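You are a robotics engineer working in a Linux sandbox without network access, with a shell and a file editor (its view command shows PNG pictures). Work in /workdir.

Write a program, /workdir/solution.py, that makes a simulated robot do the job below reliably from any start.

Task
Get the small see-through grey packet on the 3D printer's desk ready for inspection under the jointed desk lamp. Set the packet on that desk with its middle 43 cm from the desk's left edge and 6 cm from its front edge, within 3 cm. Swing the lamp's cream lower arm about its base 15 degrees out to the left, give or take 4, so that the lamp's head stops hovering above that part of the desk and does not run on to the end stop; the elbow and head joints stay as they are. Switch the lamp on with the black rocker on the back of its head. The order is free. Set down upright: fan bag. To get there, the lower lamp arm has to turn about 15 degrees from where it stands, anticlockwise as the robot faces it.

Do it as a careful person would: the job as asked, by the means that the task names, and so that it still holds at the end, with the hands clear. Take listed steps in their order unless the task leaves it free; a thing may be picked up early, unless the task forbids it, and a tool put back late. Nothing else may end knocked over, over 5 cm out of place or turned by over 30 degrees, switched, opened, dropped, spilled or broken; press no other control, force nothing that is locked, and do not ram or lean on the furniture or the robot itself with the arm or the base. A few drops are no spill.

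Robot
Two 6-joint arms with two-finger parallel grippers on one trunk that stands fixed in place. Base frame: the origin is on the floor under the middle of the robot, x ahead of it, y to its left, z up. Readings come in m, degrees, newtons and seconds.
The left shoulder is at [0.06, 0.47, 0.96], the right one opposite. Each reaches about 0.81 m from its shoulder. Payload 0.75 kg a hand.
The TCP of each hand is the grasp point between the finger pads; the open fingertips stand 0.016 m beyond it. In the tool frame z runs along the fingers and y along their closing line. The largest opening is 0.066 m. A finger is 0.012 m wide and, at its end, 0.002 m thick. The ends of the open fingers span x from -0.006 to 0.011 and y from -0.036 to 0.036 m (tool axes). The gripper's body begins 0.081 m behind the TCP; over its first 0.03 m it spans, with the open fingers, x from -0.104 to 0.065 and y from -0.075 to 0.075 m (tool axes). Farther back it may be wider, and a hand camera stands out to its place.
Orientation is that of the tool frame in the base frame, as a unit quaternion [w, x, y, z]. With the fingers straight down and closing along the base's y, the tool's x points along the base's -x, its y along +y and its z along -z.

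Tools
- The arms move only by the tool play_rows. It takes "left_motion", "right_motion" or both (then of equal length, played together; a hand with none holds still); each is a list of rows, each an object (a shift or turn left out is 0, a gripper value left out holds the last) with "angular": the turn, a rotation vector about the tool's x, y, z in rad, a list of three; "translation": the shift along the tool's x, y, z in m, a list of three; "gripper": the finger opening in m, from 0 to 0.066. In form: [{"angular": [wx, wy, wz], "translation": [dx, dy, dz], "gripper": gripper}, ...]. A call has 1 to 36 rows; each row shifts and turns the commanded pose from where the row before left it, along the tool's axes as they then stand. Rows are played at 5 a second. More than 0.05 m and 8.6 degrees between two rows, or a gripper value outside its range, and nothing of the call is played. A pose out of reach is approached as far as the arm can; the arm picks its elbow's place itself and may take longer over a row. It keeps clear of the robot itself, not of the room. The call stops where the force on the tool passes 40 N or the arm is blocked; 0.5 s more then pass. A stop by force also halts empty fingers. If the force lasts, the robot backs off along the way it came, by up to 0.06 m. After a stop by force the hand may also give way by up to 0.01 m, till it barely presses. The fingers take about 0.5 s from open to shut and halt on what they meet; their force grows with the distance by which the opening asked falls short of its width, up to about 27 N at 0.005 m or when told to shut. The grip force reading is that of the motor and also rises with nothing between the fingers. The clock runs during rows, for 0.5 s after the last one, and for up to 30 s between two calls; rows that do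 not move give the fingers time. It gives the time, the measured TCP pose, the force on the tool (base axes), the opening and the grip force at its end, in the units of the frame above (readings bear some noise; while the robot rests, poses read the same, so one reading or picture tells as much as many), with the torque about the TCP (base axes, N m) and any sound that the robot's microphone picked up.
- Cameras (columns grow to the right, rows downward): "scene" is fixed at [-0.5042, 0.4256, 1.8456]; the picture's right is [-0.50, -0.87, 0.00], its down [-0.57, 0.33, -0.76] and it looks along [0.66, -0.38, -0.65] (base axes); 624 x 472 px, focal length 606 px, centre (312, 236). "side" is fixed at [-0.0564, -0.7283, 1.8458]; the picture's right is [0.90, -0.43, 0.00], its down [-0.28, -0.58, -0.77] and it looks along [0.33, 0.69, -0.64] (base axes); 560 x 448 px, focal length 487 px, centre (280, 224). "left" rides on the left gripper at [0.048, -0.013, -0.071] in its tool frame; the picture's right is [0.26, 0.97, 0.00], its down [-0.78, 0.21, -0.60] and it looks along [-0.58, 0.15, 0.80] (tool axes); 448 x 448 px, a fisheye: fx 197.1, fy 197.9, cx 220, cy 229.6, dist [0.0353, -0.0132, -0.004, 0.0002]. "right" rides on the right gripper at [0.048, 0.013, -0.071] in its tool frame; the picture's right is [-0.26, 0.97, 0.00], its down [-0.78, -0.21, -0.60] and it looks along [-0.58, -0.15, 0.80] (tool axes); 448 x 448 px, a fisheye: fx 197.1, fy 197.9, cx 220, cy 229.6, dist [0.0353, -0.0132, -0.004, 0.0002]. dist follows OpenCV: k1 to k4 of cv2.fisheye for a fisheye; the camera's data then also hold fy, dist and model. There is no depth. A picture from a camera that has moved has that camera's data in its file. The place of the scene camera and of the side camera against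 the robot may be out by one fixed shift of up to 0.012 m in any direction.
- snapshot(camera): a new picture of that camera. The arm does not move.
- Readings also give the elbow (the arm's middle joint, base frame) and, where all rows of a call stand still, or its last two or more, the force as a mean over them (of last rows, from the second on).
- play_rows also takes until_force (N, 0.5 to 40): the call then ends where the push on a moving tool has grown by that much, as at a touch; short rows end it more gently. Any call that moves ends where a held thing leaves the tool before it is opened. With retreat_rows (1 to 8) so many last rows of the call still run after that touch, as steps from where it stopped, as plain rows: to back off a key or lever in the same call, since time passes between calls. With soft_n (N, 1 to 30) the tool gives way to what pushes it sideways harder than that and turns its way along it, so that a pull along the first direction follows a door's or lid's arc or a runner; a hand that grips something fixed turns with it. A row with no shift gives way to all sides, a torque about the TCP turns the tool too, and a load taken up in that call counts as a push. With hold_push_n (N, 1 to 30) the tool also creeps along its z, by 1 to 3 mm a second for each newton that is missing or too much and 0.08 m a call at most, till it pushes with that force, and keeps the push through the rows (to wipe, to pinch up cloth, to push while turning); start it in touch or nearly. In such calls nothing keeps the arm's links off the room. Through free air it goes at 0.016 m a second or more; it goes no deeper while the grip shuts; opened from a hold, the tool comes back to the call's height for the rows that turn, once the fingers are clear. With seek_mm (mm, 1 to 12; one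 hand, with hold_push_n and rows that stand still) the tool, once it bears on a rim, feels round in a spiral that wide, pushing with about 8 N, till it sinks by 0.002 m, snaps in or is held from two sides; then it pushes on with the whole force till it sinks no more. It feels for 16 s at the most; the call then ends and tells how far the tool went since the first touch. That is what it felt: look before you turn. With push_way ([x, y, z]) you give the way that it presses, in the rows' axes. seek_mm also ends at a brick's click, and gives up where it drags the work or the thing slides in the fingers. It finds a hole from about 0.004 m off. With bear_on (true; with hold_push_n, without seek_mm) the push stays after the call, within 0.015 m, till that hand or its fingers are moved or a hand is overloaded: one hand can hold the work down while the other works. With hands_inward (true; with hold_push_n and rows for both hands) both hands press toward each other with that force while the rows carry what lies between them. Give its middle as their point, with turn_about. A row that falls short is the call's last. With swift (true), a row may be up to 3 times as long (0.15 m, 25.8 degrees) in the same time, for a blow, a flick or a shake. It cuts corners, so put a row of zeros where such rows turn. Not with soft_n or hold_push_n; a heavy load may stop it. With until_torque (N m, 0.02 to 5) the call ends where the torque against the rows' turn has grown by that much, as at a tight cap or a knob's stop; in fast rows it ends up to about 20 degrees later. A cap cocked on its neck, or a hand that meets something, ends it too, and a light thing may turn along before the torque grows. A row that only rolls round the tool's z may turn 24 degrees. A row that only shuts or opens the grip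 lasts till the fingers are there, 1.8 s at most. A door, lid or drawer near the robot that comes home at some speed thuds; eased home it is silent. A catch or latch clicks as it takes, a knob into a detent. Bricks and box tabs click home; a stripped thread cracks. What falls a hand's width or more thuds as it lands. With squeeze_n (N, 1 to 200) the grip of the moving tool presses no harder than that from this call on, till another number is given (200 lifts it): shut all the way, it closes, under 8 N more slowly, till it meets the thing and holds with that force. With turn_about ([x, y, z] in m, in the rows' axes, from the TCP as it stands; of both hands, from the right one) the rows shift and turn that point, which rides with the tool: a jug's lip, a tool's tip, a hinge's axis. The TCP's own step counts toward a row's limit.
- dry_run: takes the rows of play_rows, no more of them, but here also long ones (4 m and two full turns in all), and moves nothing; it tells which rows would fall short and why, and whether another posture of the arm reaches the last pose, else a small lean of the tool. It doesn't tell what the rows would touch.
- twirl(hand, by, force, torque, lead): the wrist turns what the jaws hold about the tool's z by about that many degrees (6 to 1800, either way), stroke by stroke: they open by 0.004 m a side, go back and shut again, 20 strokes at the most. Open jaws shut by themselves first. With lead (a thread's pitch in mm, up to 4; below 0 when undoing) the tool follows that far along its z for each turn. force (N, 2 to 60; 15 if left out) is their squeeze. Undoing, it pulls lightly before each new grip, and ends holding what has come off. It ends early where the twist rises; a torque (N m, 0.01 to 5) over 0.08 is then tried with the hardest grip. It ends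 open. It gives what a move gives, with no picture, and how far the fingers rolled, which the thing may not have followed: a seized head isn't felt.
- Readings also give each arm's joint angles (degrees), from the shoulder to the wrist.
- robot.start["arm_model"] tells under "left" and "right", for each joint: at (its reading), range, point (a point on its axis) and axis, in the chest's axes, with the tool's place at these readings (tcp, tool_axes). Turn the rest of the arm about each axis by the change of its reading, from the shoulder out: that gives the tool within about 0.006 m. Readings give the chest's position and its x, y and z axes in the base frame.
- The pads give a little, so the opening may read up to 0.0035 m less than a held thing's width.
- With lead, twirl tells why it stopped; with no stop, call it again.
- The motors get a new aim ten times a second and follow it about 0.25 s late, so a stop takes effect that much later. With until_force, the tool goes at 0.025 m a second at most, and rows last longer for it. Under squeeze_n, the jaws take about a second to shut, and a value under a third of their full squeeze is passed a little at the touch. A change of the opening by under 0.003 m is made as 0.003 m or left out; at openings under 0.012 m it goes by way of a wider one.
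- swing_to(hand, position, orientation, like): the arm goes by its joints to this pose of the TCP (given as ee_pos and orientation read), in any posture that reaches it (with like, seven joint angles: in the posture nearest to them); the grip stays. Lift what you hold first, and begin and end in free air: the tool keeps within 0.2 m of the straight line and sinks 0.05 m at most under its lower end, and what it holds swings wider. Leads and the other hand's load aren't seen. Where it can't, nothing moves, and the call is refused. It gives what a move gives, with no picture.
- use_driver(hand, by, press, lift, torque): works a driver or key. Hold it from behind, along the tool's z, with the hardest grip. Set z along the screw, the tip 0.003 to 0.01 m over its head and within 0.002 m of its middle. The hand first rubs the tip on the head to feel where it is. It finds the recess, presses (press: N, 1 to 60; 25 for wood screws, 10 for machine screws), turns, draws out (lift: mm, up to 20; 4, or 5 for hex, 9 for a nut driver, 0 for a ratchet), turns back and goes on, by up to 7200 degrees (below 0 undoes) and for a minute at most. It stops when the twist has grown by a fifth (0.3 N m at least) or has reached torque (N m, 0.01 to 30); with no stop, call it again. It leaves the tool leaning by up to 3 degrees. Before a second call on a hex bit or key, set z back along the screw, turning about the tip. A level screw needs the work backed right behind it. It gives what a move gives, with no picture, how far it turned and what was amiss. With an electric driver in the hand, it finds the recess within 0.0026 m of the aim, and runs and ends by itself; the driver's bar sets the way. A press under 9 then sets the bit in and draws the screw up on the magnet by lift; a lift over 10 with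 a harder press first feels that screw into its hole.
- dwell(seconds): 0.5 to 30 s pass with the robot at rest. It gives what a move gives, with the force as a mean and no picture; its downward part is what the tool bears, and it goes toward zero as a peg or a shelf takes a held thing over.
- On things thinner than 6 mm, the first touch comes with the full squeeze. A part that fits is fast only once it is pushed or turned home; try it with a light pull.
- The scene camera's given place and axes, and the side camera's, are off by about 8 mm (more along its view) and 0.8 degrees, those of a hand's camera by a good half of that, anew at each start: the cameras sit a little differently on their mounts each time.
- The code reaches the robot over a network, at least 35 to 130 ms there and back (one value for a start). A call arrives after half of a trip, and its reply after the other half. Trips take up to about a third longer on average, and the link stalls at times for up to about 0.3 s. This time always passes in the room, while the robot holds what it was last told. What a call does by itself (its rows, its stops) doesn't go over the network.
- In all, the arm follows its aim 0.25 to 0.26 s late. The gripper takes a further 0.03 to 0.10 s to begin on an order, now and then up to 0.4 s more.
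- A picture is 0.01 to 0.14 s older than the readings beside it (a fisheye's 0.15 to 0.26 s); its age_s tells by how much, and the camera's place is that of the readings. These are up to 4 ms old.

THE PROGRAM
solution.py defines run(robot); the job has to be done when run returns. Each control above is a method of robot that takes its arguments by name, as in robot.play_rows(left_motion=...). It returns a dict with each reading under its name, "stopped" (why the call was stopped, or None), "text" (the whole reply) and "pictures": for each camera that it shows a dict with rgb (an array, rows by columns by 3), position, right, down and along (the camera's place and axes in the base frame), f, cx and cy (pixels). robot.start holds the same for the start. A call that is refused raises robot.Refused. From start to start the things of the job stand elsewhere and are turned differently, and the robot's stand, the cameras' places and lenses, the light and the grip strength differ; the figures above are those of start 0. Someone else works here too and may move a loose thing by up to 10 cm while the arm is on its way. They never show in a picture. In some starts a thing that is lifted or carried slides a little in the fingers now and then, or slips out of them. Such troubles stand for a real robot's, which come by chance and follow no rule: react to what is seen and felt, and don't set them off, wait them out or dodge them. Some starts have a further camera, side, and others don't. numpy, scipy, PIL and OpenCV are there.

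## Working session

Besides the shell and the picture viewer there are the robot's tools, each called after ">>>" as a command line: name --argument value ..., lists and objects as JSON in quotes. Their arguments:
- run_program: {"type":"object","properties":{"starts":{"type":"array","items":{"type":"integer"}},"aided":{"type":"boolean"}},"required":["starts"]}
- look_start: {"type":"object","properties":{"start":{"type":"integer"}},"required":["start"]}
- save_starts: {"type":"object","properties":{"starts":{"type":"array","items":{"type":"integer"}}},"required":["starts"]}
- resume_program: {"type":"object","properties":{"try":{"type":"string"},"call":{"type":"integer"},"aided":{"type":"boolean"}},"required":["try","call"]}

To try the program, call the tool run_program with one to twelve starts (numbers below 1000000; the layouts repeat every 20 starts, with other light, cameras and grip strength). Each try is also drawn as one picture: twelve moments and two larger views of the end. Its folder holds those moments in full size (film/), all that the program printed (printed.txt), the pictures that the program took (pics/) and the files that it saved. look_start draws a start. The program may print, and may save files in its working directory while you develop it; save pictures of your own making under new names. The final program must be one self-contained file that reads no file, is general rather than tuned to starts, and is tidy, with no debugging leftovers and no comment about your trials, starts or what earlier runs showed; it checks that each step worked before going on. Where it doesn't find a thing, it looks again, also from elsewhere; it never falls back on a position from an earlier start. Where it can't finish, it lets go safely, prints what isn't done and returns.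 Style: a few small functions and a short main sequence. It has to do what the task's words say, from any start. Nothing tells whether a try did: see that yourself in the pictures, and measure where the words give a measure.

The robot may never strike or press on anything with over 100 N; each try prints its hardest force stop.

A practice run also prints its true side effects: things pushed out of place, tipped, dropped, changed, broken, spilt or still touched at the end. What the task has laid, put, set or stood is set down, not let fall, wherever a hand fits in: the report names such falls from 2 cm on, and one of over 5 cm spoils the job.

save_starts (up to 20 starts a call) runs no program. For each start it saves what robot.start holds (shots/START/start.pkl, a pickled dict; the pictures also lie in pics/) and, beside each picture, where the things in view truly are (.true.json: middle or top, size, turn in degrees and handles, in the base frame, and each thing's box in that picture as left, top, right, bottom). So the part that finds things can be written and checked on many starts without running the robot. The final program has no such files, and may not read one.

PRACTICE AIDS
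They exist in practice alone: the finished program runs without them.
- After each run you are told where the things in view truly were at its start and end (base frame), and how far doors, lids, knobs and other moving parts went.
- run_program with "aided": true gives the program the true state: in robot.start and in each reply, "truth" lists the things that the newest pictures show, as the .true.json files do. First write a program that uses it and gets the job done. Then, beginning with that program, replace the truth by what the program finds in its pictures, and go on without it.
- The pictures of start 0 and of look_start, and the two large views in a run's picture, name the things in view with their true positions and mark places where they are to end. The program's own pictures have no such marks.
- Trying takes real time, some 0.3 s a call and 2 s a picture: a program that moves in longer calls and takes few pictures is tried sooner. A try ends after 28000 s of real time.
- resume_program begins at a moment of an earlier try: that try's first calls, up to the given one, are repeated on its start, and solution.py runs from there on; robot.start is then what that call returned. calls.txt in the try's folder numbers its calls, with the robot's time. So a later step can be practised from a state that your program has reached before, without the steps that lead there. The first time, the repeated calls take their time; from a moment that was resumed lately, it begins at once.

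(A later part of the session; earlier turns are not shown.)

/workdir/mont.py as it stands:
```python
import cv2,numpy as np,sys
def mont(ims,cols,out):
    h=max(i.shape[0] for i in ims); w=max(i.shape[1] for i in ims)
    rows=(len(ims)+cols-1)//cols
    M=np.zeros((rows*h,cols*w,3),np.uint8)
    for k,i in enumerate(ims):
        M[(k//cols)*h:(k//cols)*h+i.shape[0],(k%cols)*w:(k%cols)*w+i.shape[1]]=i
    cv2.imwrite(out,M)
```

View /workdir/view/a.png

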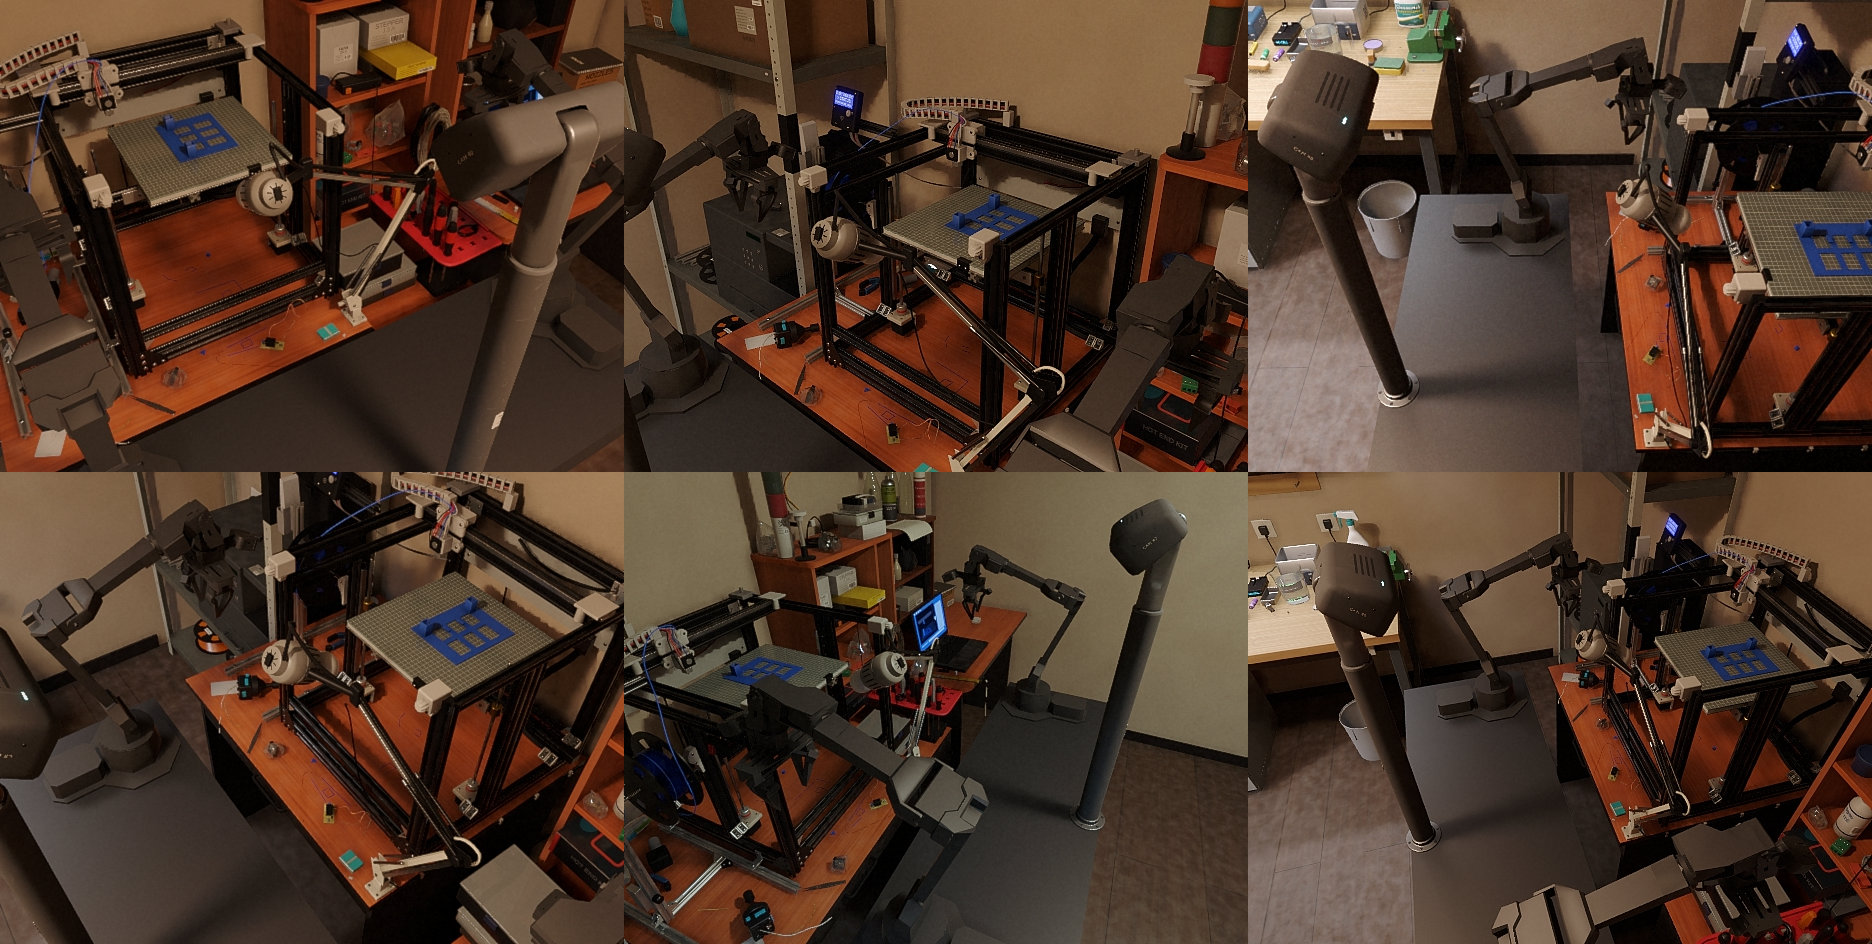

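View /workdir/view/b.png

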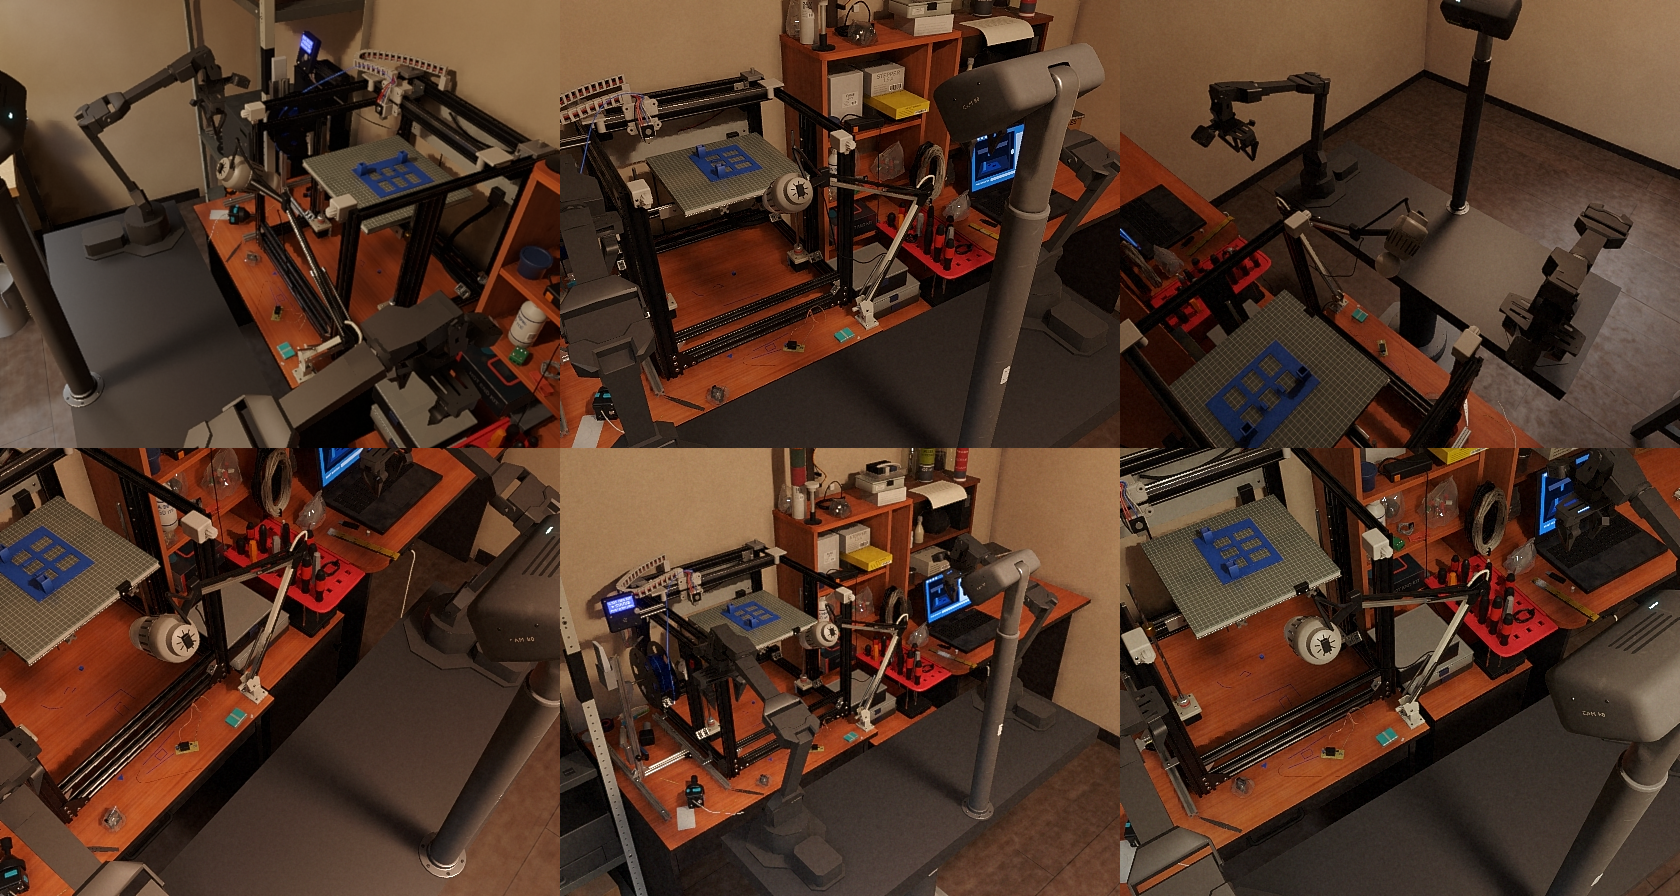

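View /workdir/view/c.png

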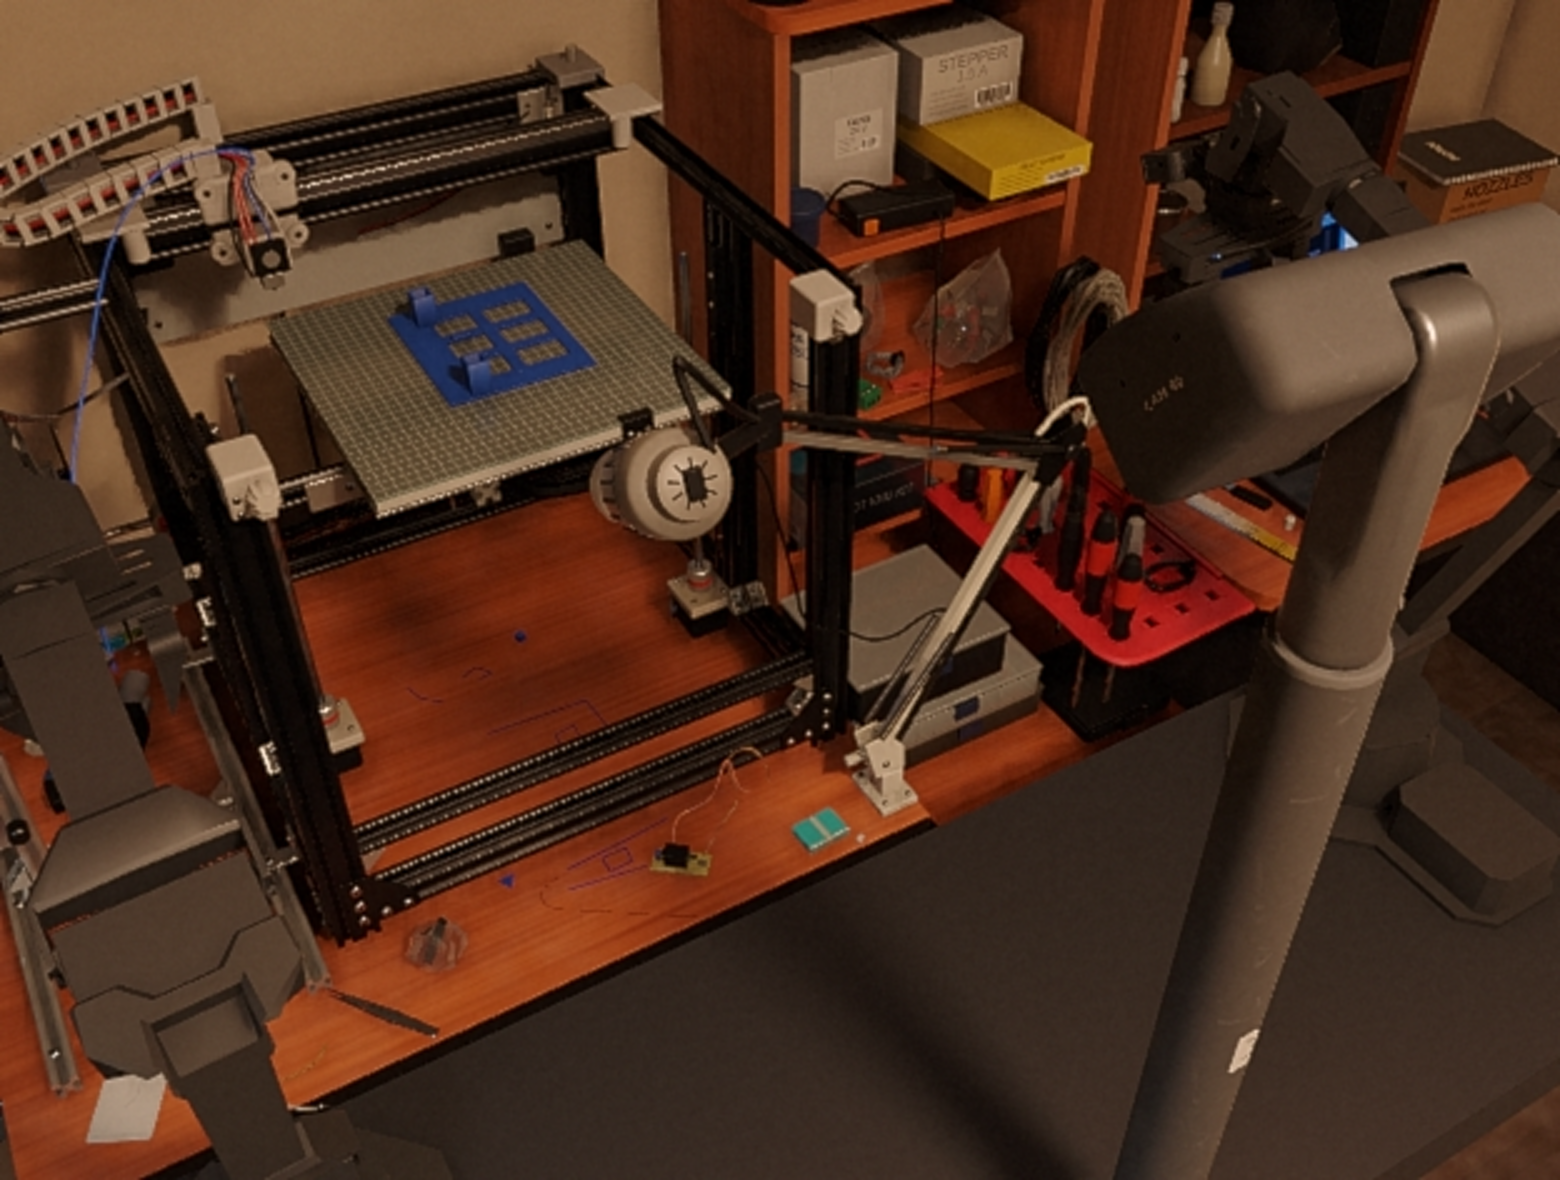

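```bash
cd /workdir; cat > geo.py <<'E'
import numpy as np, cv2, pickle, json, glob
def axes(p): return np.array([p['right'],p['down'],p['along']],float)
def proj(p,X):
    X=np.atleast_2d(np.asarray(X,float)); c=(X-np.asarray(p['position']))@axes(p).T
    if p.get('model')=='fisheye':
        r=np.hypot(c[:,0],c[:,1]); th=np.arctan2(r,c[:,2]); k=p['dist']
        td=th*(1+k[0]*th**2+k[1]*th**4+k[2]*th**6+k[3]*th**8)
        s=td/np.maximum(r,1e-9)
        return np.c_[p['cx']+p['f']*s*c[:,0],p['cy']+p['fy']*s*c[:,1]]
    return np.c_[p['cx']+p['f']*c[:,0]/c[:,2],p['cy']+p['f']*c[:,1]/c[:,2]]
def rays(p,uv):
    uv=np.atleast_2d(np.asarray(uv,float))
    x=(uv[:,0]-p['cx'])/p['f']; y=(uv[:,1]-p['cy'])/p.get('fy',p['f'])
    if p.get('model')=='fisheye':
        td=np.hypot(x,y); th=td.copy(); k=p['dist']
        for _ in range(8): th=td/(1+k[0]*th**2+k[1]*th**4+k[2]*th**6+k[3]*th**8)
        s=np.sin(th)/np.maximum(td,1e-9); c=np.c_[x*s,y*s,np.cos(th)]
    else:
        c=np.c_[x,y,np.ones_like(x)]; c/=np.linalg.norm(c,axis=1)[:,None]
    return c@axes(p)
def load(s): return pickle.load(open(f'shots/{s}/start.pkl','rb'))
def truth(s,c):
    return {t['name']:t for t in json.load(open(f'shots/{s}/pics/000_{c}.true.json'))['things']}
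E
python3 -c "
from geo import *
for s in range(20):
    d=load(s); o=[]
    for c in ['left','scene','side']:
        p=d['pictures'][c]; T=truth(s,c)
        t=T.get('fan bag')
        if t and 'box' in t:
            b=t['box']; uv=np.array([(b[0]+b[2])/2,(b[1]+b[3])/2]); o.append((c,np.round(uv-proj(p,t['centre'])[0],1).tolist()))
    p=d['pictures']['right']; t=truth(s,'right').get('red screwdriver')
    p=d['pictures']['left']
    print(s,o,p['f'],p['cx'],p['cy'],p['dist'],p['position'],p['along'])
"
python3 -c "
from mont import *
mont([cv2.resize(cv2.imread(f'shots/{s}/pics/000_left.png'),None,fx=1.4,fy=1.4,interpolation=cv2.INTER_CUBIC) for s in range(0,6)],3,'view/a.png')
"
```

```text
0 [('left', [18.1, 5.0]), ('scene', [6.0, 3.9]), ('side', [-0.7, -3.3])] 197.1 220.0 229.6 [ 0.0353 -0.0132 -0.004   0.0002] [0.2543 0.4576 1.229 ] [ 0.5715  0.1505 -0.8067]
1 [('left', [-11.9, 7.3]), ('scene', [-1.2, 12.9]), ('side', [2.4, -0.5])] 197.1 220.0 229.6 [ 0.0353 -0.0132 -0.004   0.0002] [0.2521 0.4562 1.2284] [ 0.5714  0.1534 -0.8063]
2 [('left', [-0.5, 0.7]), ('scene', [-7.2, 3.4]), ('side', [-5.5, -7.6])] 197.1 220.0 229.6 [ 0.0353 -0.0132 -0.004   0.0002] [0.2525 0.4562 1.2292] [ 0.5733  0.1502 -0.8054]
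3 [('left', [3.8, 0.2]), ('scene', [-0.3, 1.0]), ('side', [0.5, 0.2])] 197.1 220.0 229.6 [ 0.0353 -0.0132 -0.004   0.0002] [0.2542 0.4579 1.2284] [ 0.5708  0.1516 -0.807 ]
4 [('left', [-12.8, -3.9]), ('scene', [6.9, 7.6]), ('side', [2.2, 5.3])] 197.1 220.0 229.6 [ 0.0353 -0.0132 -0.004   0.0002] [0.2534 0.4553 1.2282] [ 0.571   0.1543 -0.8064]
5 [('left', [1.4, -9.5]), ('scene', [-1.8, 5.2]), ('side', [7.3, 4.5])] 197.1 220.0 229.6 [ 0.0353 -0.0132 -0.004   0.0002] [0.2522 0.4562 1.2286] [ 0.5707  0.1518 -0.807 ]
6 [('left', [15.5, -2.2]), ('scene', [0.7, 0.4]), ('side', [2.3, 2.1])] 197.1 220.0 229.6 [ 0.0353 -0.0132 -0.004   0.0002] [0.2539 0.4592 1.2284] [ 0.5705  0.1527 -0.8069]
7 [('left', [-0.9, -6.9]), ('scene', [-3.4, -2.3]), ('side', [-1.6, 1.8])] 197.1 220.0 229.6 [ 0.0353 -0.0132 -0.004   0.0002] [0.2518 0.4565 1.2289] [ 0.5719  0.1534 -0.8059]
8 [('left', [8.3, -3.1]), ('scene', [-6.0, -6.7]), ('side', [2.1, -1.5])] 197.1 220.0 229.6 [ 0.0353 -0.0132 -0.004   0.0002] [0.2518 0.4577 1.2287] [ 0.5688  0.1504 -0.8086]
9 [('left', [-3.3, 1.4]), ('scene', [-11.0, 2.6]), ('side', [0.8, -2.5])] 197.1 220.0 229.6 [ 0.0353 -0.0132 -0.004   0.0002] [0.2534 0.4553 1.2288] [ 0.5715  0.1533 -0.8061]
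10 [('left', [-7.8, -3.5]), ('scene', [-0.9, 7.9])] 197.1 220.0 229.6 [ 0.0353 -0.0132 -0.004   0.0002] [0.2533 0.4578 1.2288] [ 0.57    0.1536 -0.8072]
11 [('left', [5.7, -5.6]), ('scene', [1.5, -4.8]), ('side', [-7.1, 0.1])] 197.1 220.0 229.6 [ 0.0353 -0.0132 -0.004   0.0002] [0.2512 0.4572 1.2286] [ 0.5717  0.1546 -0.8057]
12 [('left', [-6.5, -8.3]), ('scene', [0.9, -2.8]), ('side', [-3.6, -0.6])] 197.1 220.0 229.6 [ 0.0353 -0.0132 -0.004   0.0002] [0.2534 0.4578 1.2289] [ 0.5706  0.1556 -0.8064]
13 [('left', [-13.2, -4.1]), ('scene', [4.5, -2.8]), ('side', [1.0, 1.7])] 197.1 220.0 229.6 [ 0.0353 -0.0132 -0.004   0.0002] [0.252  0.4552 1.2288] [ 0.572   0.1544 -0.8056]
14 [('left', [0.9, 1.2]), ('scene', [-2.7, 3.5]), ('side', [2.9, 3.6])] 197.1 220.0 229.6 [ 0.0353 -0.0132 -0.004   0.0002] [0.2541 0.4567 1.2288] [ 0.5727  0.1502 -0.8059]
15 [('left', [8.8, -9.4]), ('scene', [2.2, 1.5]), ('side', [-1.7, -1.2])] 197.1 220.0 229.6 [ 0.0353 -0.0132 -0.004   0.0002] [0.2533 0.4559 1.2284] [ 0.5711  0.1514 -0.8068]
16 [('left', [4.8, 2.3]), ('scene', [1.0, -2.4]), ('side', [4.9, -2.8])] 197.1 220.0 229.6 [ 0.0353 -0.0132 -0.004   0.0002] [0.2535 0.4588 1.2286] [ 0.5709  0.1541 -0.8064]
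17 [('left', [9.4, -2.0]), ('scene', [-1.9, 7.3]), ('side', [3.4, -0.5])] 197.1 220.0 229.6 [ 0.0353 -0.0132 -0.004   0.0002] [0.2539 0.4571 1.2286] [ 0.5704  0.1501 -0.8075]
18 [('left', [-0.9, -7.1]), ('scene', [-8.4, -5.2]), ('side', [-2.4, 10.3])] 197.1 220.0 229.6 [ 0.0353 -0.0132 -0.004   0.0002] [0.2516 0.4562 1.2286] [ 0.5715  0.155  -0.8058]
19 [('left', [4.5, -8.3]), ('scene', [3.5, 4.2]), ('side', [-2.1, 2.4])] 197.1 220.0 229.6 [ 0.0353 -0.0132 -0.004   0.0002] [0.252  0.4583 1.2288] [ 0.5727  0.1534 -0.8054]
```

View /workdir/view/a.png

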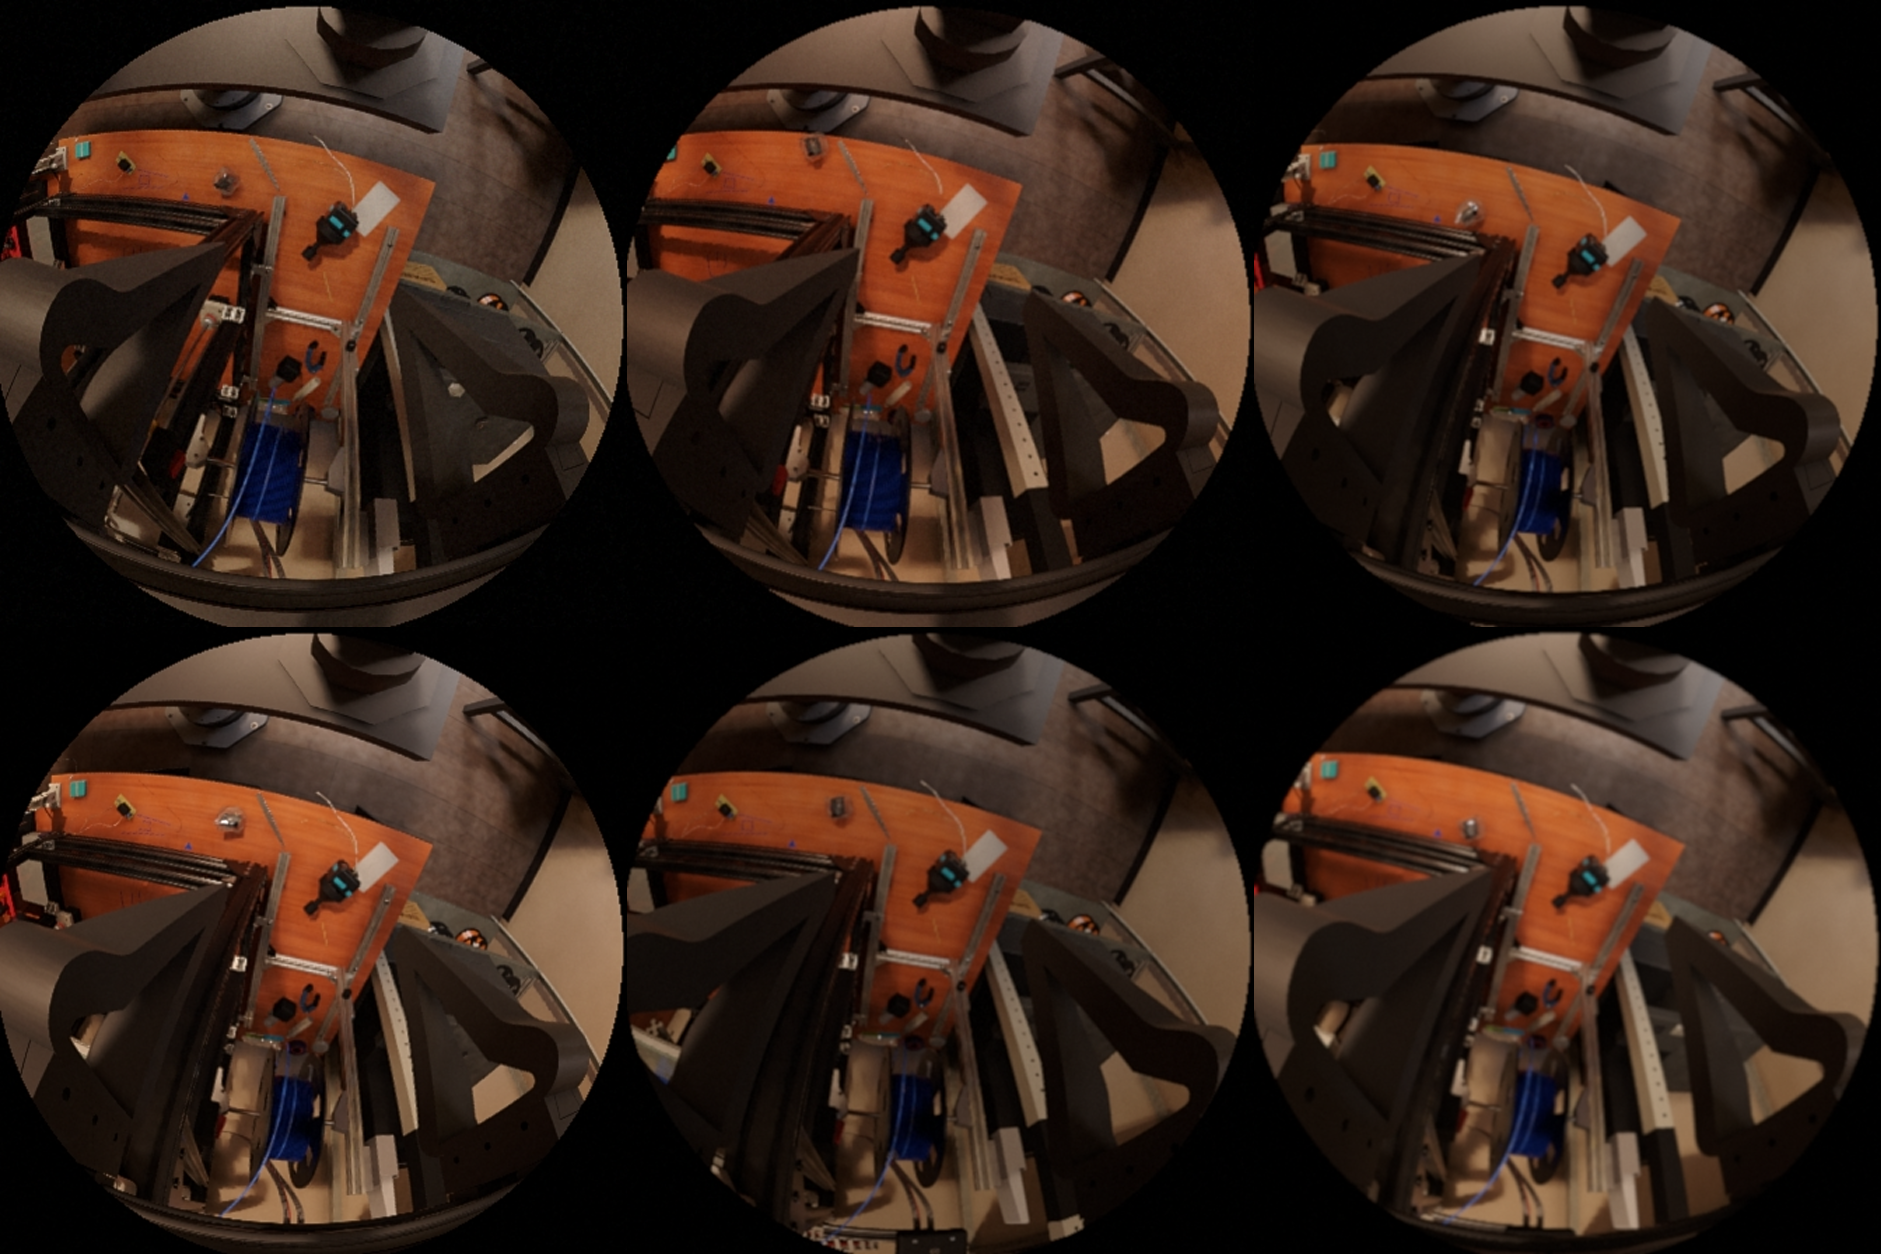

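```bash
cd /workdir; cat > kin.py <<'E'
import numpy as np
from scipy.spatial.transform import Rotation as Rot
from scipy.optimize import least_squares
def fk(m,q,chest=np.array([0,0,0.96])):
    R=np.eye(3); t=np.zeros(3); pts=[]; axs=[]
    for at,p,a,qq in zip(m['at'],m['point'],m['axis'],q):
        p=np.array(p); a=np.array(a)
        pts.append(R@p+t+chest); axs.append(R@a)
        r=Rot.from_rotvec(a*np.radians(qq-at)).as_matrix()
        t=t+R@(p-r@p); R=R@r
    return R@np.array(m['tcp'])+t+chest, R@np.array(m['tool_axes']).T, np.array(pts), np.array(axs)
def ik(m,p,Rm,q0):
    idx=[0,1,3,4,5,6]
    lo=np.array(m['range'])[idx,0]; hi=np.array(m['range'])[idx,1]
    def full(x):
        q=np.zeros(7); q[idx]=x; return q
    def res(x):
        pp,RR,_,_=fk(m,full(x)); return np.r_[(pp-p)*5,Rot.from_matrix(RR@Rm.T).as_rotvec()]
    r=least_squares(res,np.clip(np.array(q0)[idx],lo+.01,hi-.01),bounds=(lo,hi))
    return full(r.x),np.linalg.norm(r.fun)
def aim(az,tilt,roll=0):
    """tilt from straight down toward azimuth az"""
    D=np.diag([-1.,1,-1])
    return (Rot.from_euler('z',az,degrees=True)*Rot.from_euler('y',-tilt,degrees=True)).as_matrix()@D@Rot.from_euler('z',roll,degrees=True).as_matrix()
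E
python3 -c "
from mont import *
from geo import *
def crop(s,c,x0,y0,x1,y1,k):
    im=cv2.imread(f'shots/{s}/pics/000_{c}.png')[y0:y1,x0:x1]
    im=(255*(im/255.)**0.6).astype(np.uint8)
    return cv2.resize(im,None,fx=k,fy=k,interpolation=cv2.INTER_CUBIC)
mont([crop(2,'scene',200,0,480,280,3),crop(1,'scene',0,80,280,360,3),crop(3,'scene',0,0,280,280,3),crop(2,'side',50,40,330,320,3)],2,'view/a.png')
mont([cv2.imread(f'shots/{s}/pics/000_{c}.png') for s,c in [(7,'side'),(11,'scene'),(12,'side'),(13,'side'),(17,'scene'),(18,'scene')]],3,'view/b.png')
"
```

```text
(no output)
```

View /workdir/view/a.png

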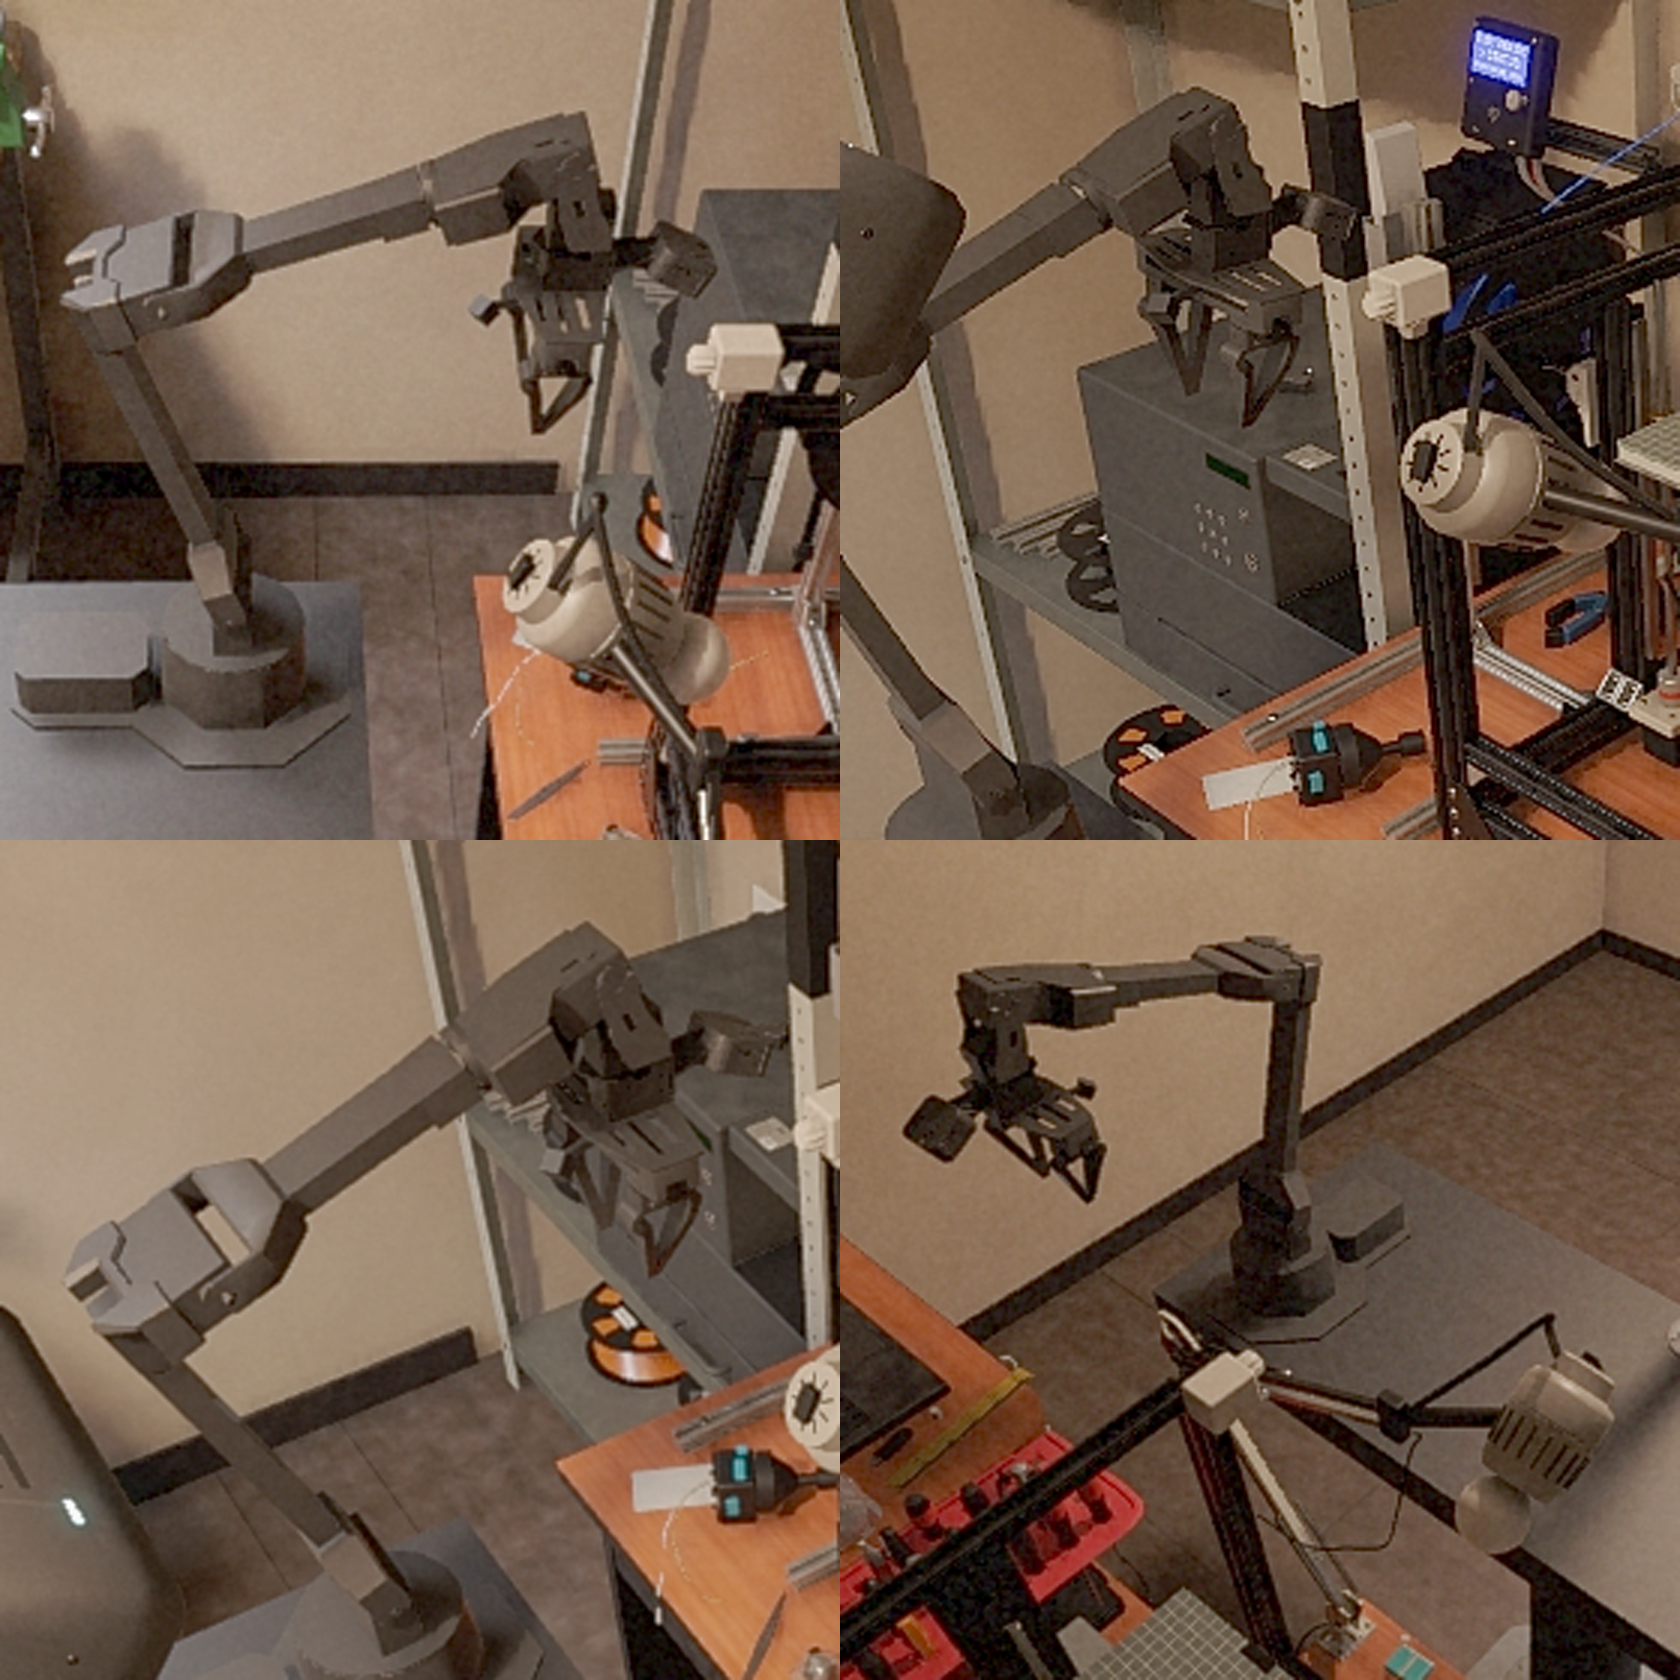

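View /workdir/view/b.png

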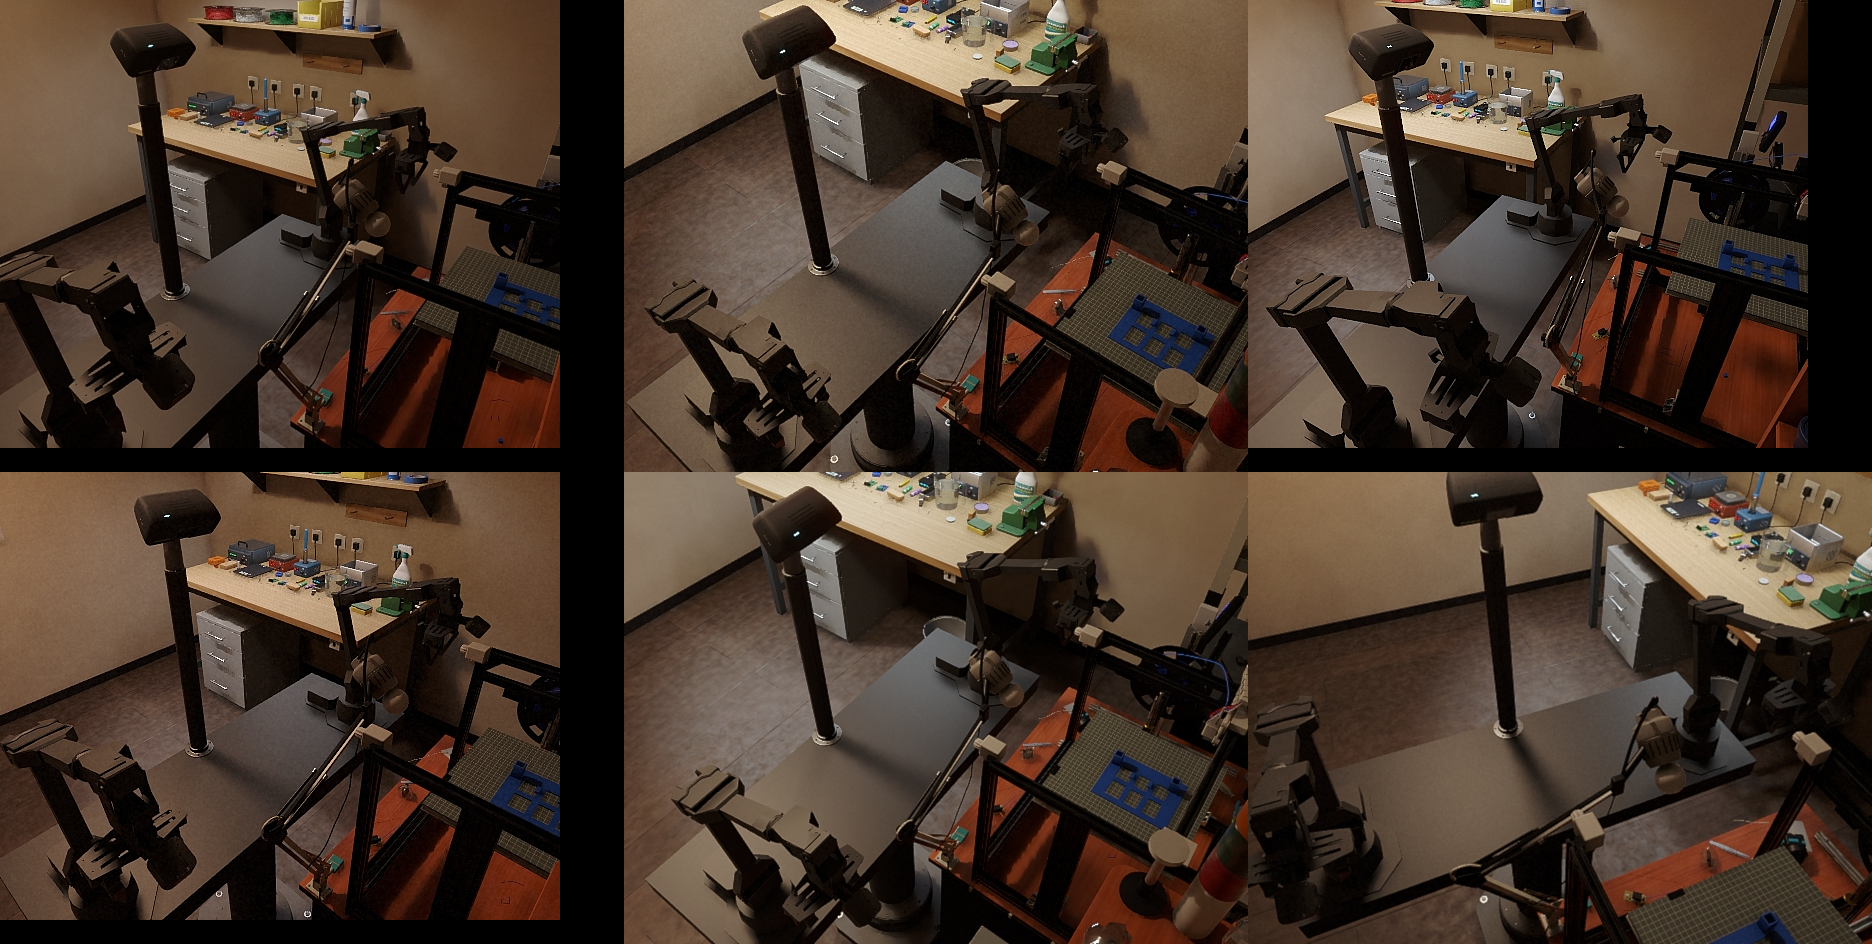

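```bash
cd /workdir; cat > tri.py <<'E'
from geo import *
from scipy.spatial.transform import Rotation as Rot
from scipy.optimize import least_squares
def shift(s):
    for c in ['scene','left','side']:
        T=truth(s,c)
        if 'lower lamp arm' in T: return np.array(T['lower lamp arm']['pivot'])-[0.297,-0.128,0.802]
def refined(s,c):
    d=load(s); p=dict(d['pictures'][c]); T=truth(s,c); X=[];U=[]
    for n in ['fan bag','desk lamp switch','left belt knob','right belt knob','printer menu dial','remote control','printer power switch']:
        t=T.get(n)
        if t and 'box' in t:
            b=t['box']; X.append(t['centre']); U.append([(b[0]+b[2])/2,(b[1]+b[3])/2])
    X=np.array(X);U=np.array(U)
    def mk(x):
        q=dict(p); A=axes(p)@Rot.from_rotvec(x[:3]).as_matrix().T
        q['right'],q['down'],q['along']=A; q['position']=p['position']+x[3:]; return q
    r=least_squares(lambda x:np.r_[(proj(mk(x),X)-U).ravel(),x[:3]/0.015,x[3:]/0.01],np.zeros(6),loss='soft_l1')
    return mk(r.x)
def onz(p,uv,z):
    r=rays(p,uv); return p['position']+r*((z-p['position'][2])/r[:,2])[:,None]
def onx(p,uv,x):
    r=rays(p,uv); return p['position']+r*((x-p['position'][0])/r[:,0])[:,None]
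E
python3 -c "
from tri import *
np.set_printoptions(precision=3,suppress=True)
p=refined(0,'scene')
f=lambda L:np.array(L)/2.5-0.3
print('desk pts z=.75', onz(p,f([(930,820),(290,1095),(340,940),(830,745),(415,905),(790,745),(435,1035),(330,990),(680,860),(820,830),(510,882),(885,800)]),0.75))
print('platform edge', onz(p,f([(1230,697),(940,825),(320,1110)]),0.833))
print('printer front x=.37', onx(p,f([(355,830),(805,655),(265,520),(340,900),(300,900),(815,350),(850,350),(380,515),(730,400),(415,890)]),0.37))
print('lamp', onx(p,f([(885,750),(1045,465),(1075,440),(780,420),(680,360),(900,735),(1035,490)]),0.297))
p=refined(2,'scene')
print('platform', onz(p,[(1567-1248,194),(1430-1248,194),(1580-1248,440),(1398-1248,390)],0.833))
"
```

```text
desk pts z=.75 [[ 0.254 -0.153  0.75 ]
 [ 0.27   0.448  0.75 ]
 [ 0.398  0.368  0.75 ]
 [ 0.384 -0.123  0.75 ]
 [ 0.401  0.298  0.75 ]
 [ 0.404 -0.089  0.75 ]
 [ 0.265  0.329  0.75 ]
 [ 0.351  0.391  0.75 ]
 [ 0.328  0.071  0.75 ]
 [ 0.295 -0.058  0.75 ]
 [ 0.383  0.215  0.75 ]
 [ 0.296 -0.13   0.75 ]]
platform edge [[ 0.18  -0.437  0.833]
 [ 0.186 -0.113  0.833]
 [ 0.187  0.431  0.833]]
printer front x=.37 [[ 0.37   0.333  0.902]
 [ 0.37  -0.086  0.899]
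 [ 0.37   0.334  1.215]
 [ 0.37   0.36   0.83 ]
 [ 0.37   0.39   0.849]
 [ 0.37  -0.094  1.215]
 [ 0.37  -0.126  1.205]
 [ 0.37   0.259  1.19 ]
 [ 0.37  -0.019  1.194]
 [ 0.37   0.3    0.805]]
lamp [[ 0.297 -0.128  0.818]
 [ 0.297 -0.278  1.085]
 [ 0.297 -0.307  1.1  ]
 [ 0.297 -0.021  1.217]
 [ 0.297  0.056  1.291]
 [ 0.297 -0.144  0.829]
 [ 0.297 -0.27   1.062]]
platform [[ 0.173  0.606  0.833]
 [-0.216  0.611  0.833]
 [ 0.174 -0.117  0.833]
 [-0.208  0.001  0.833]]
```

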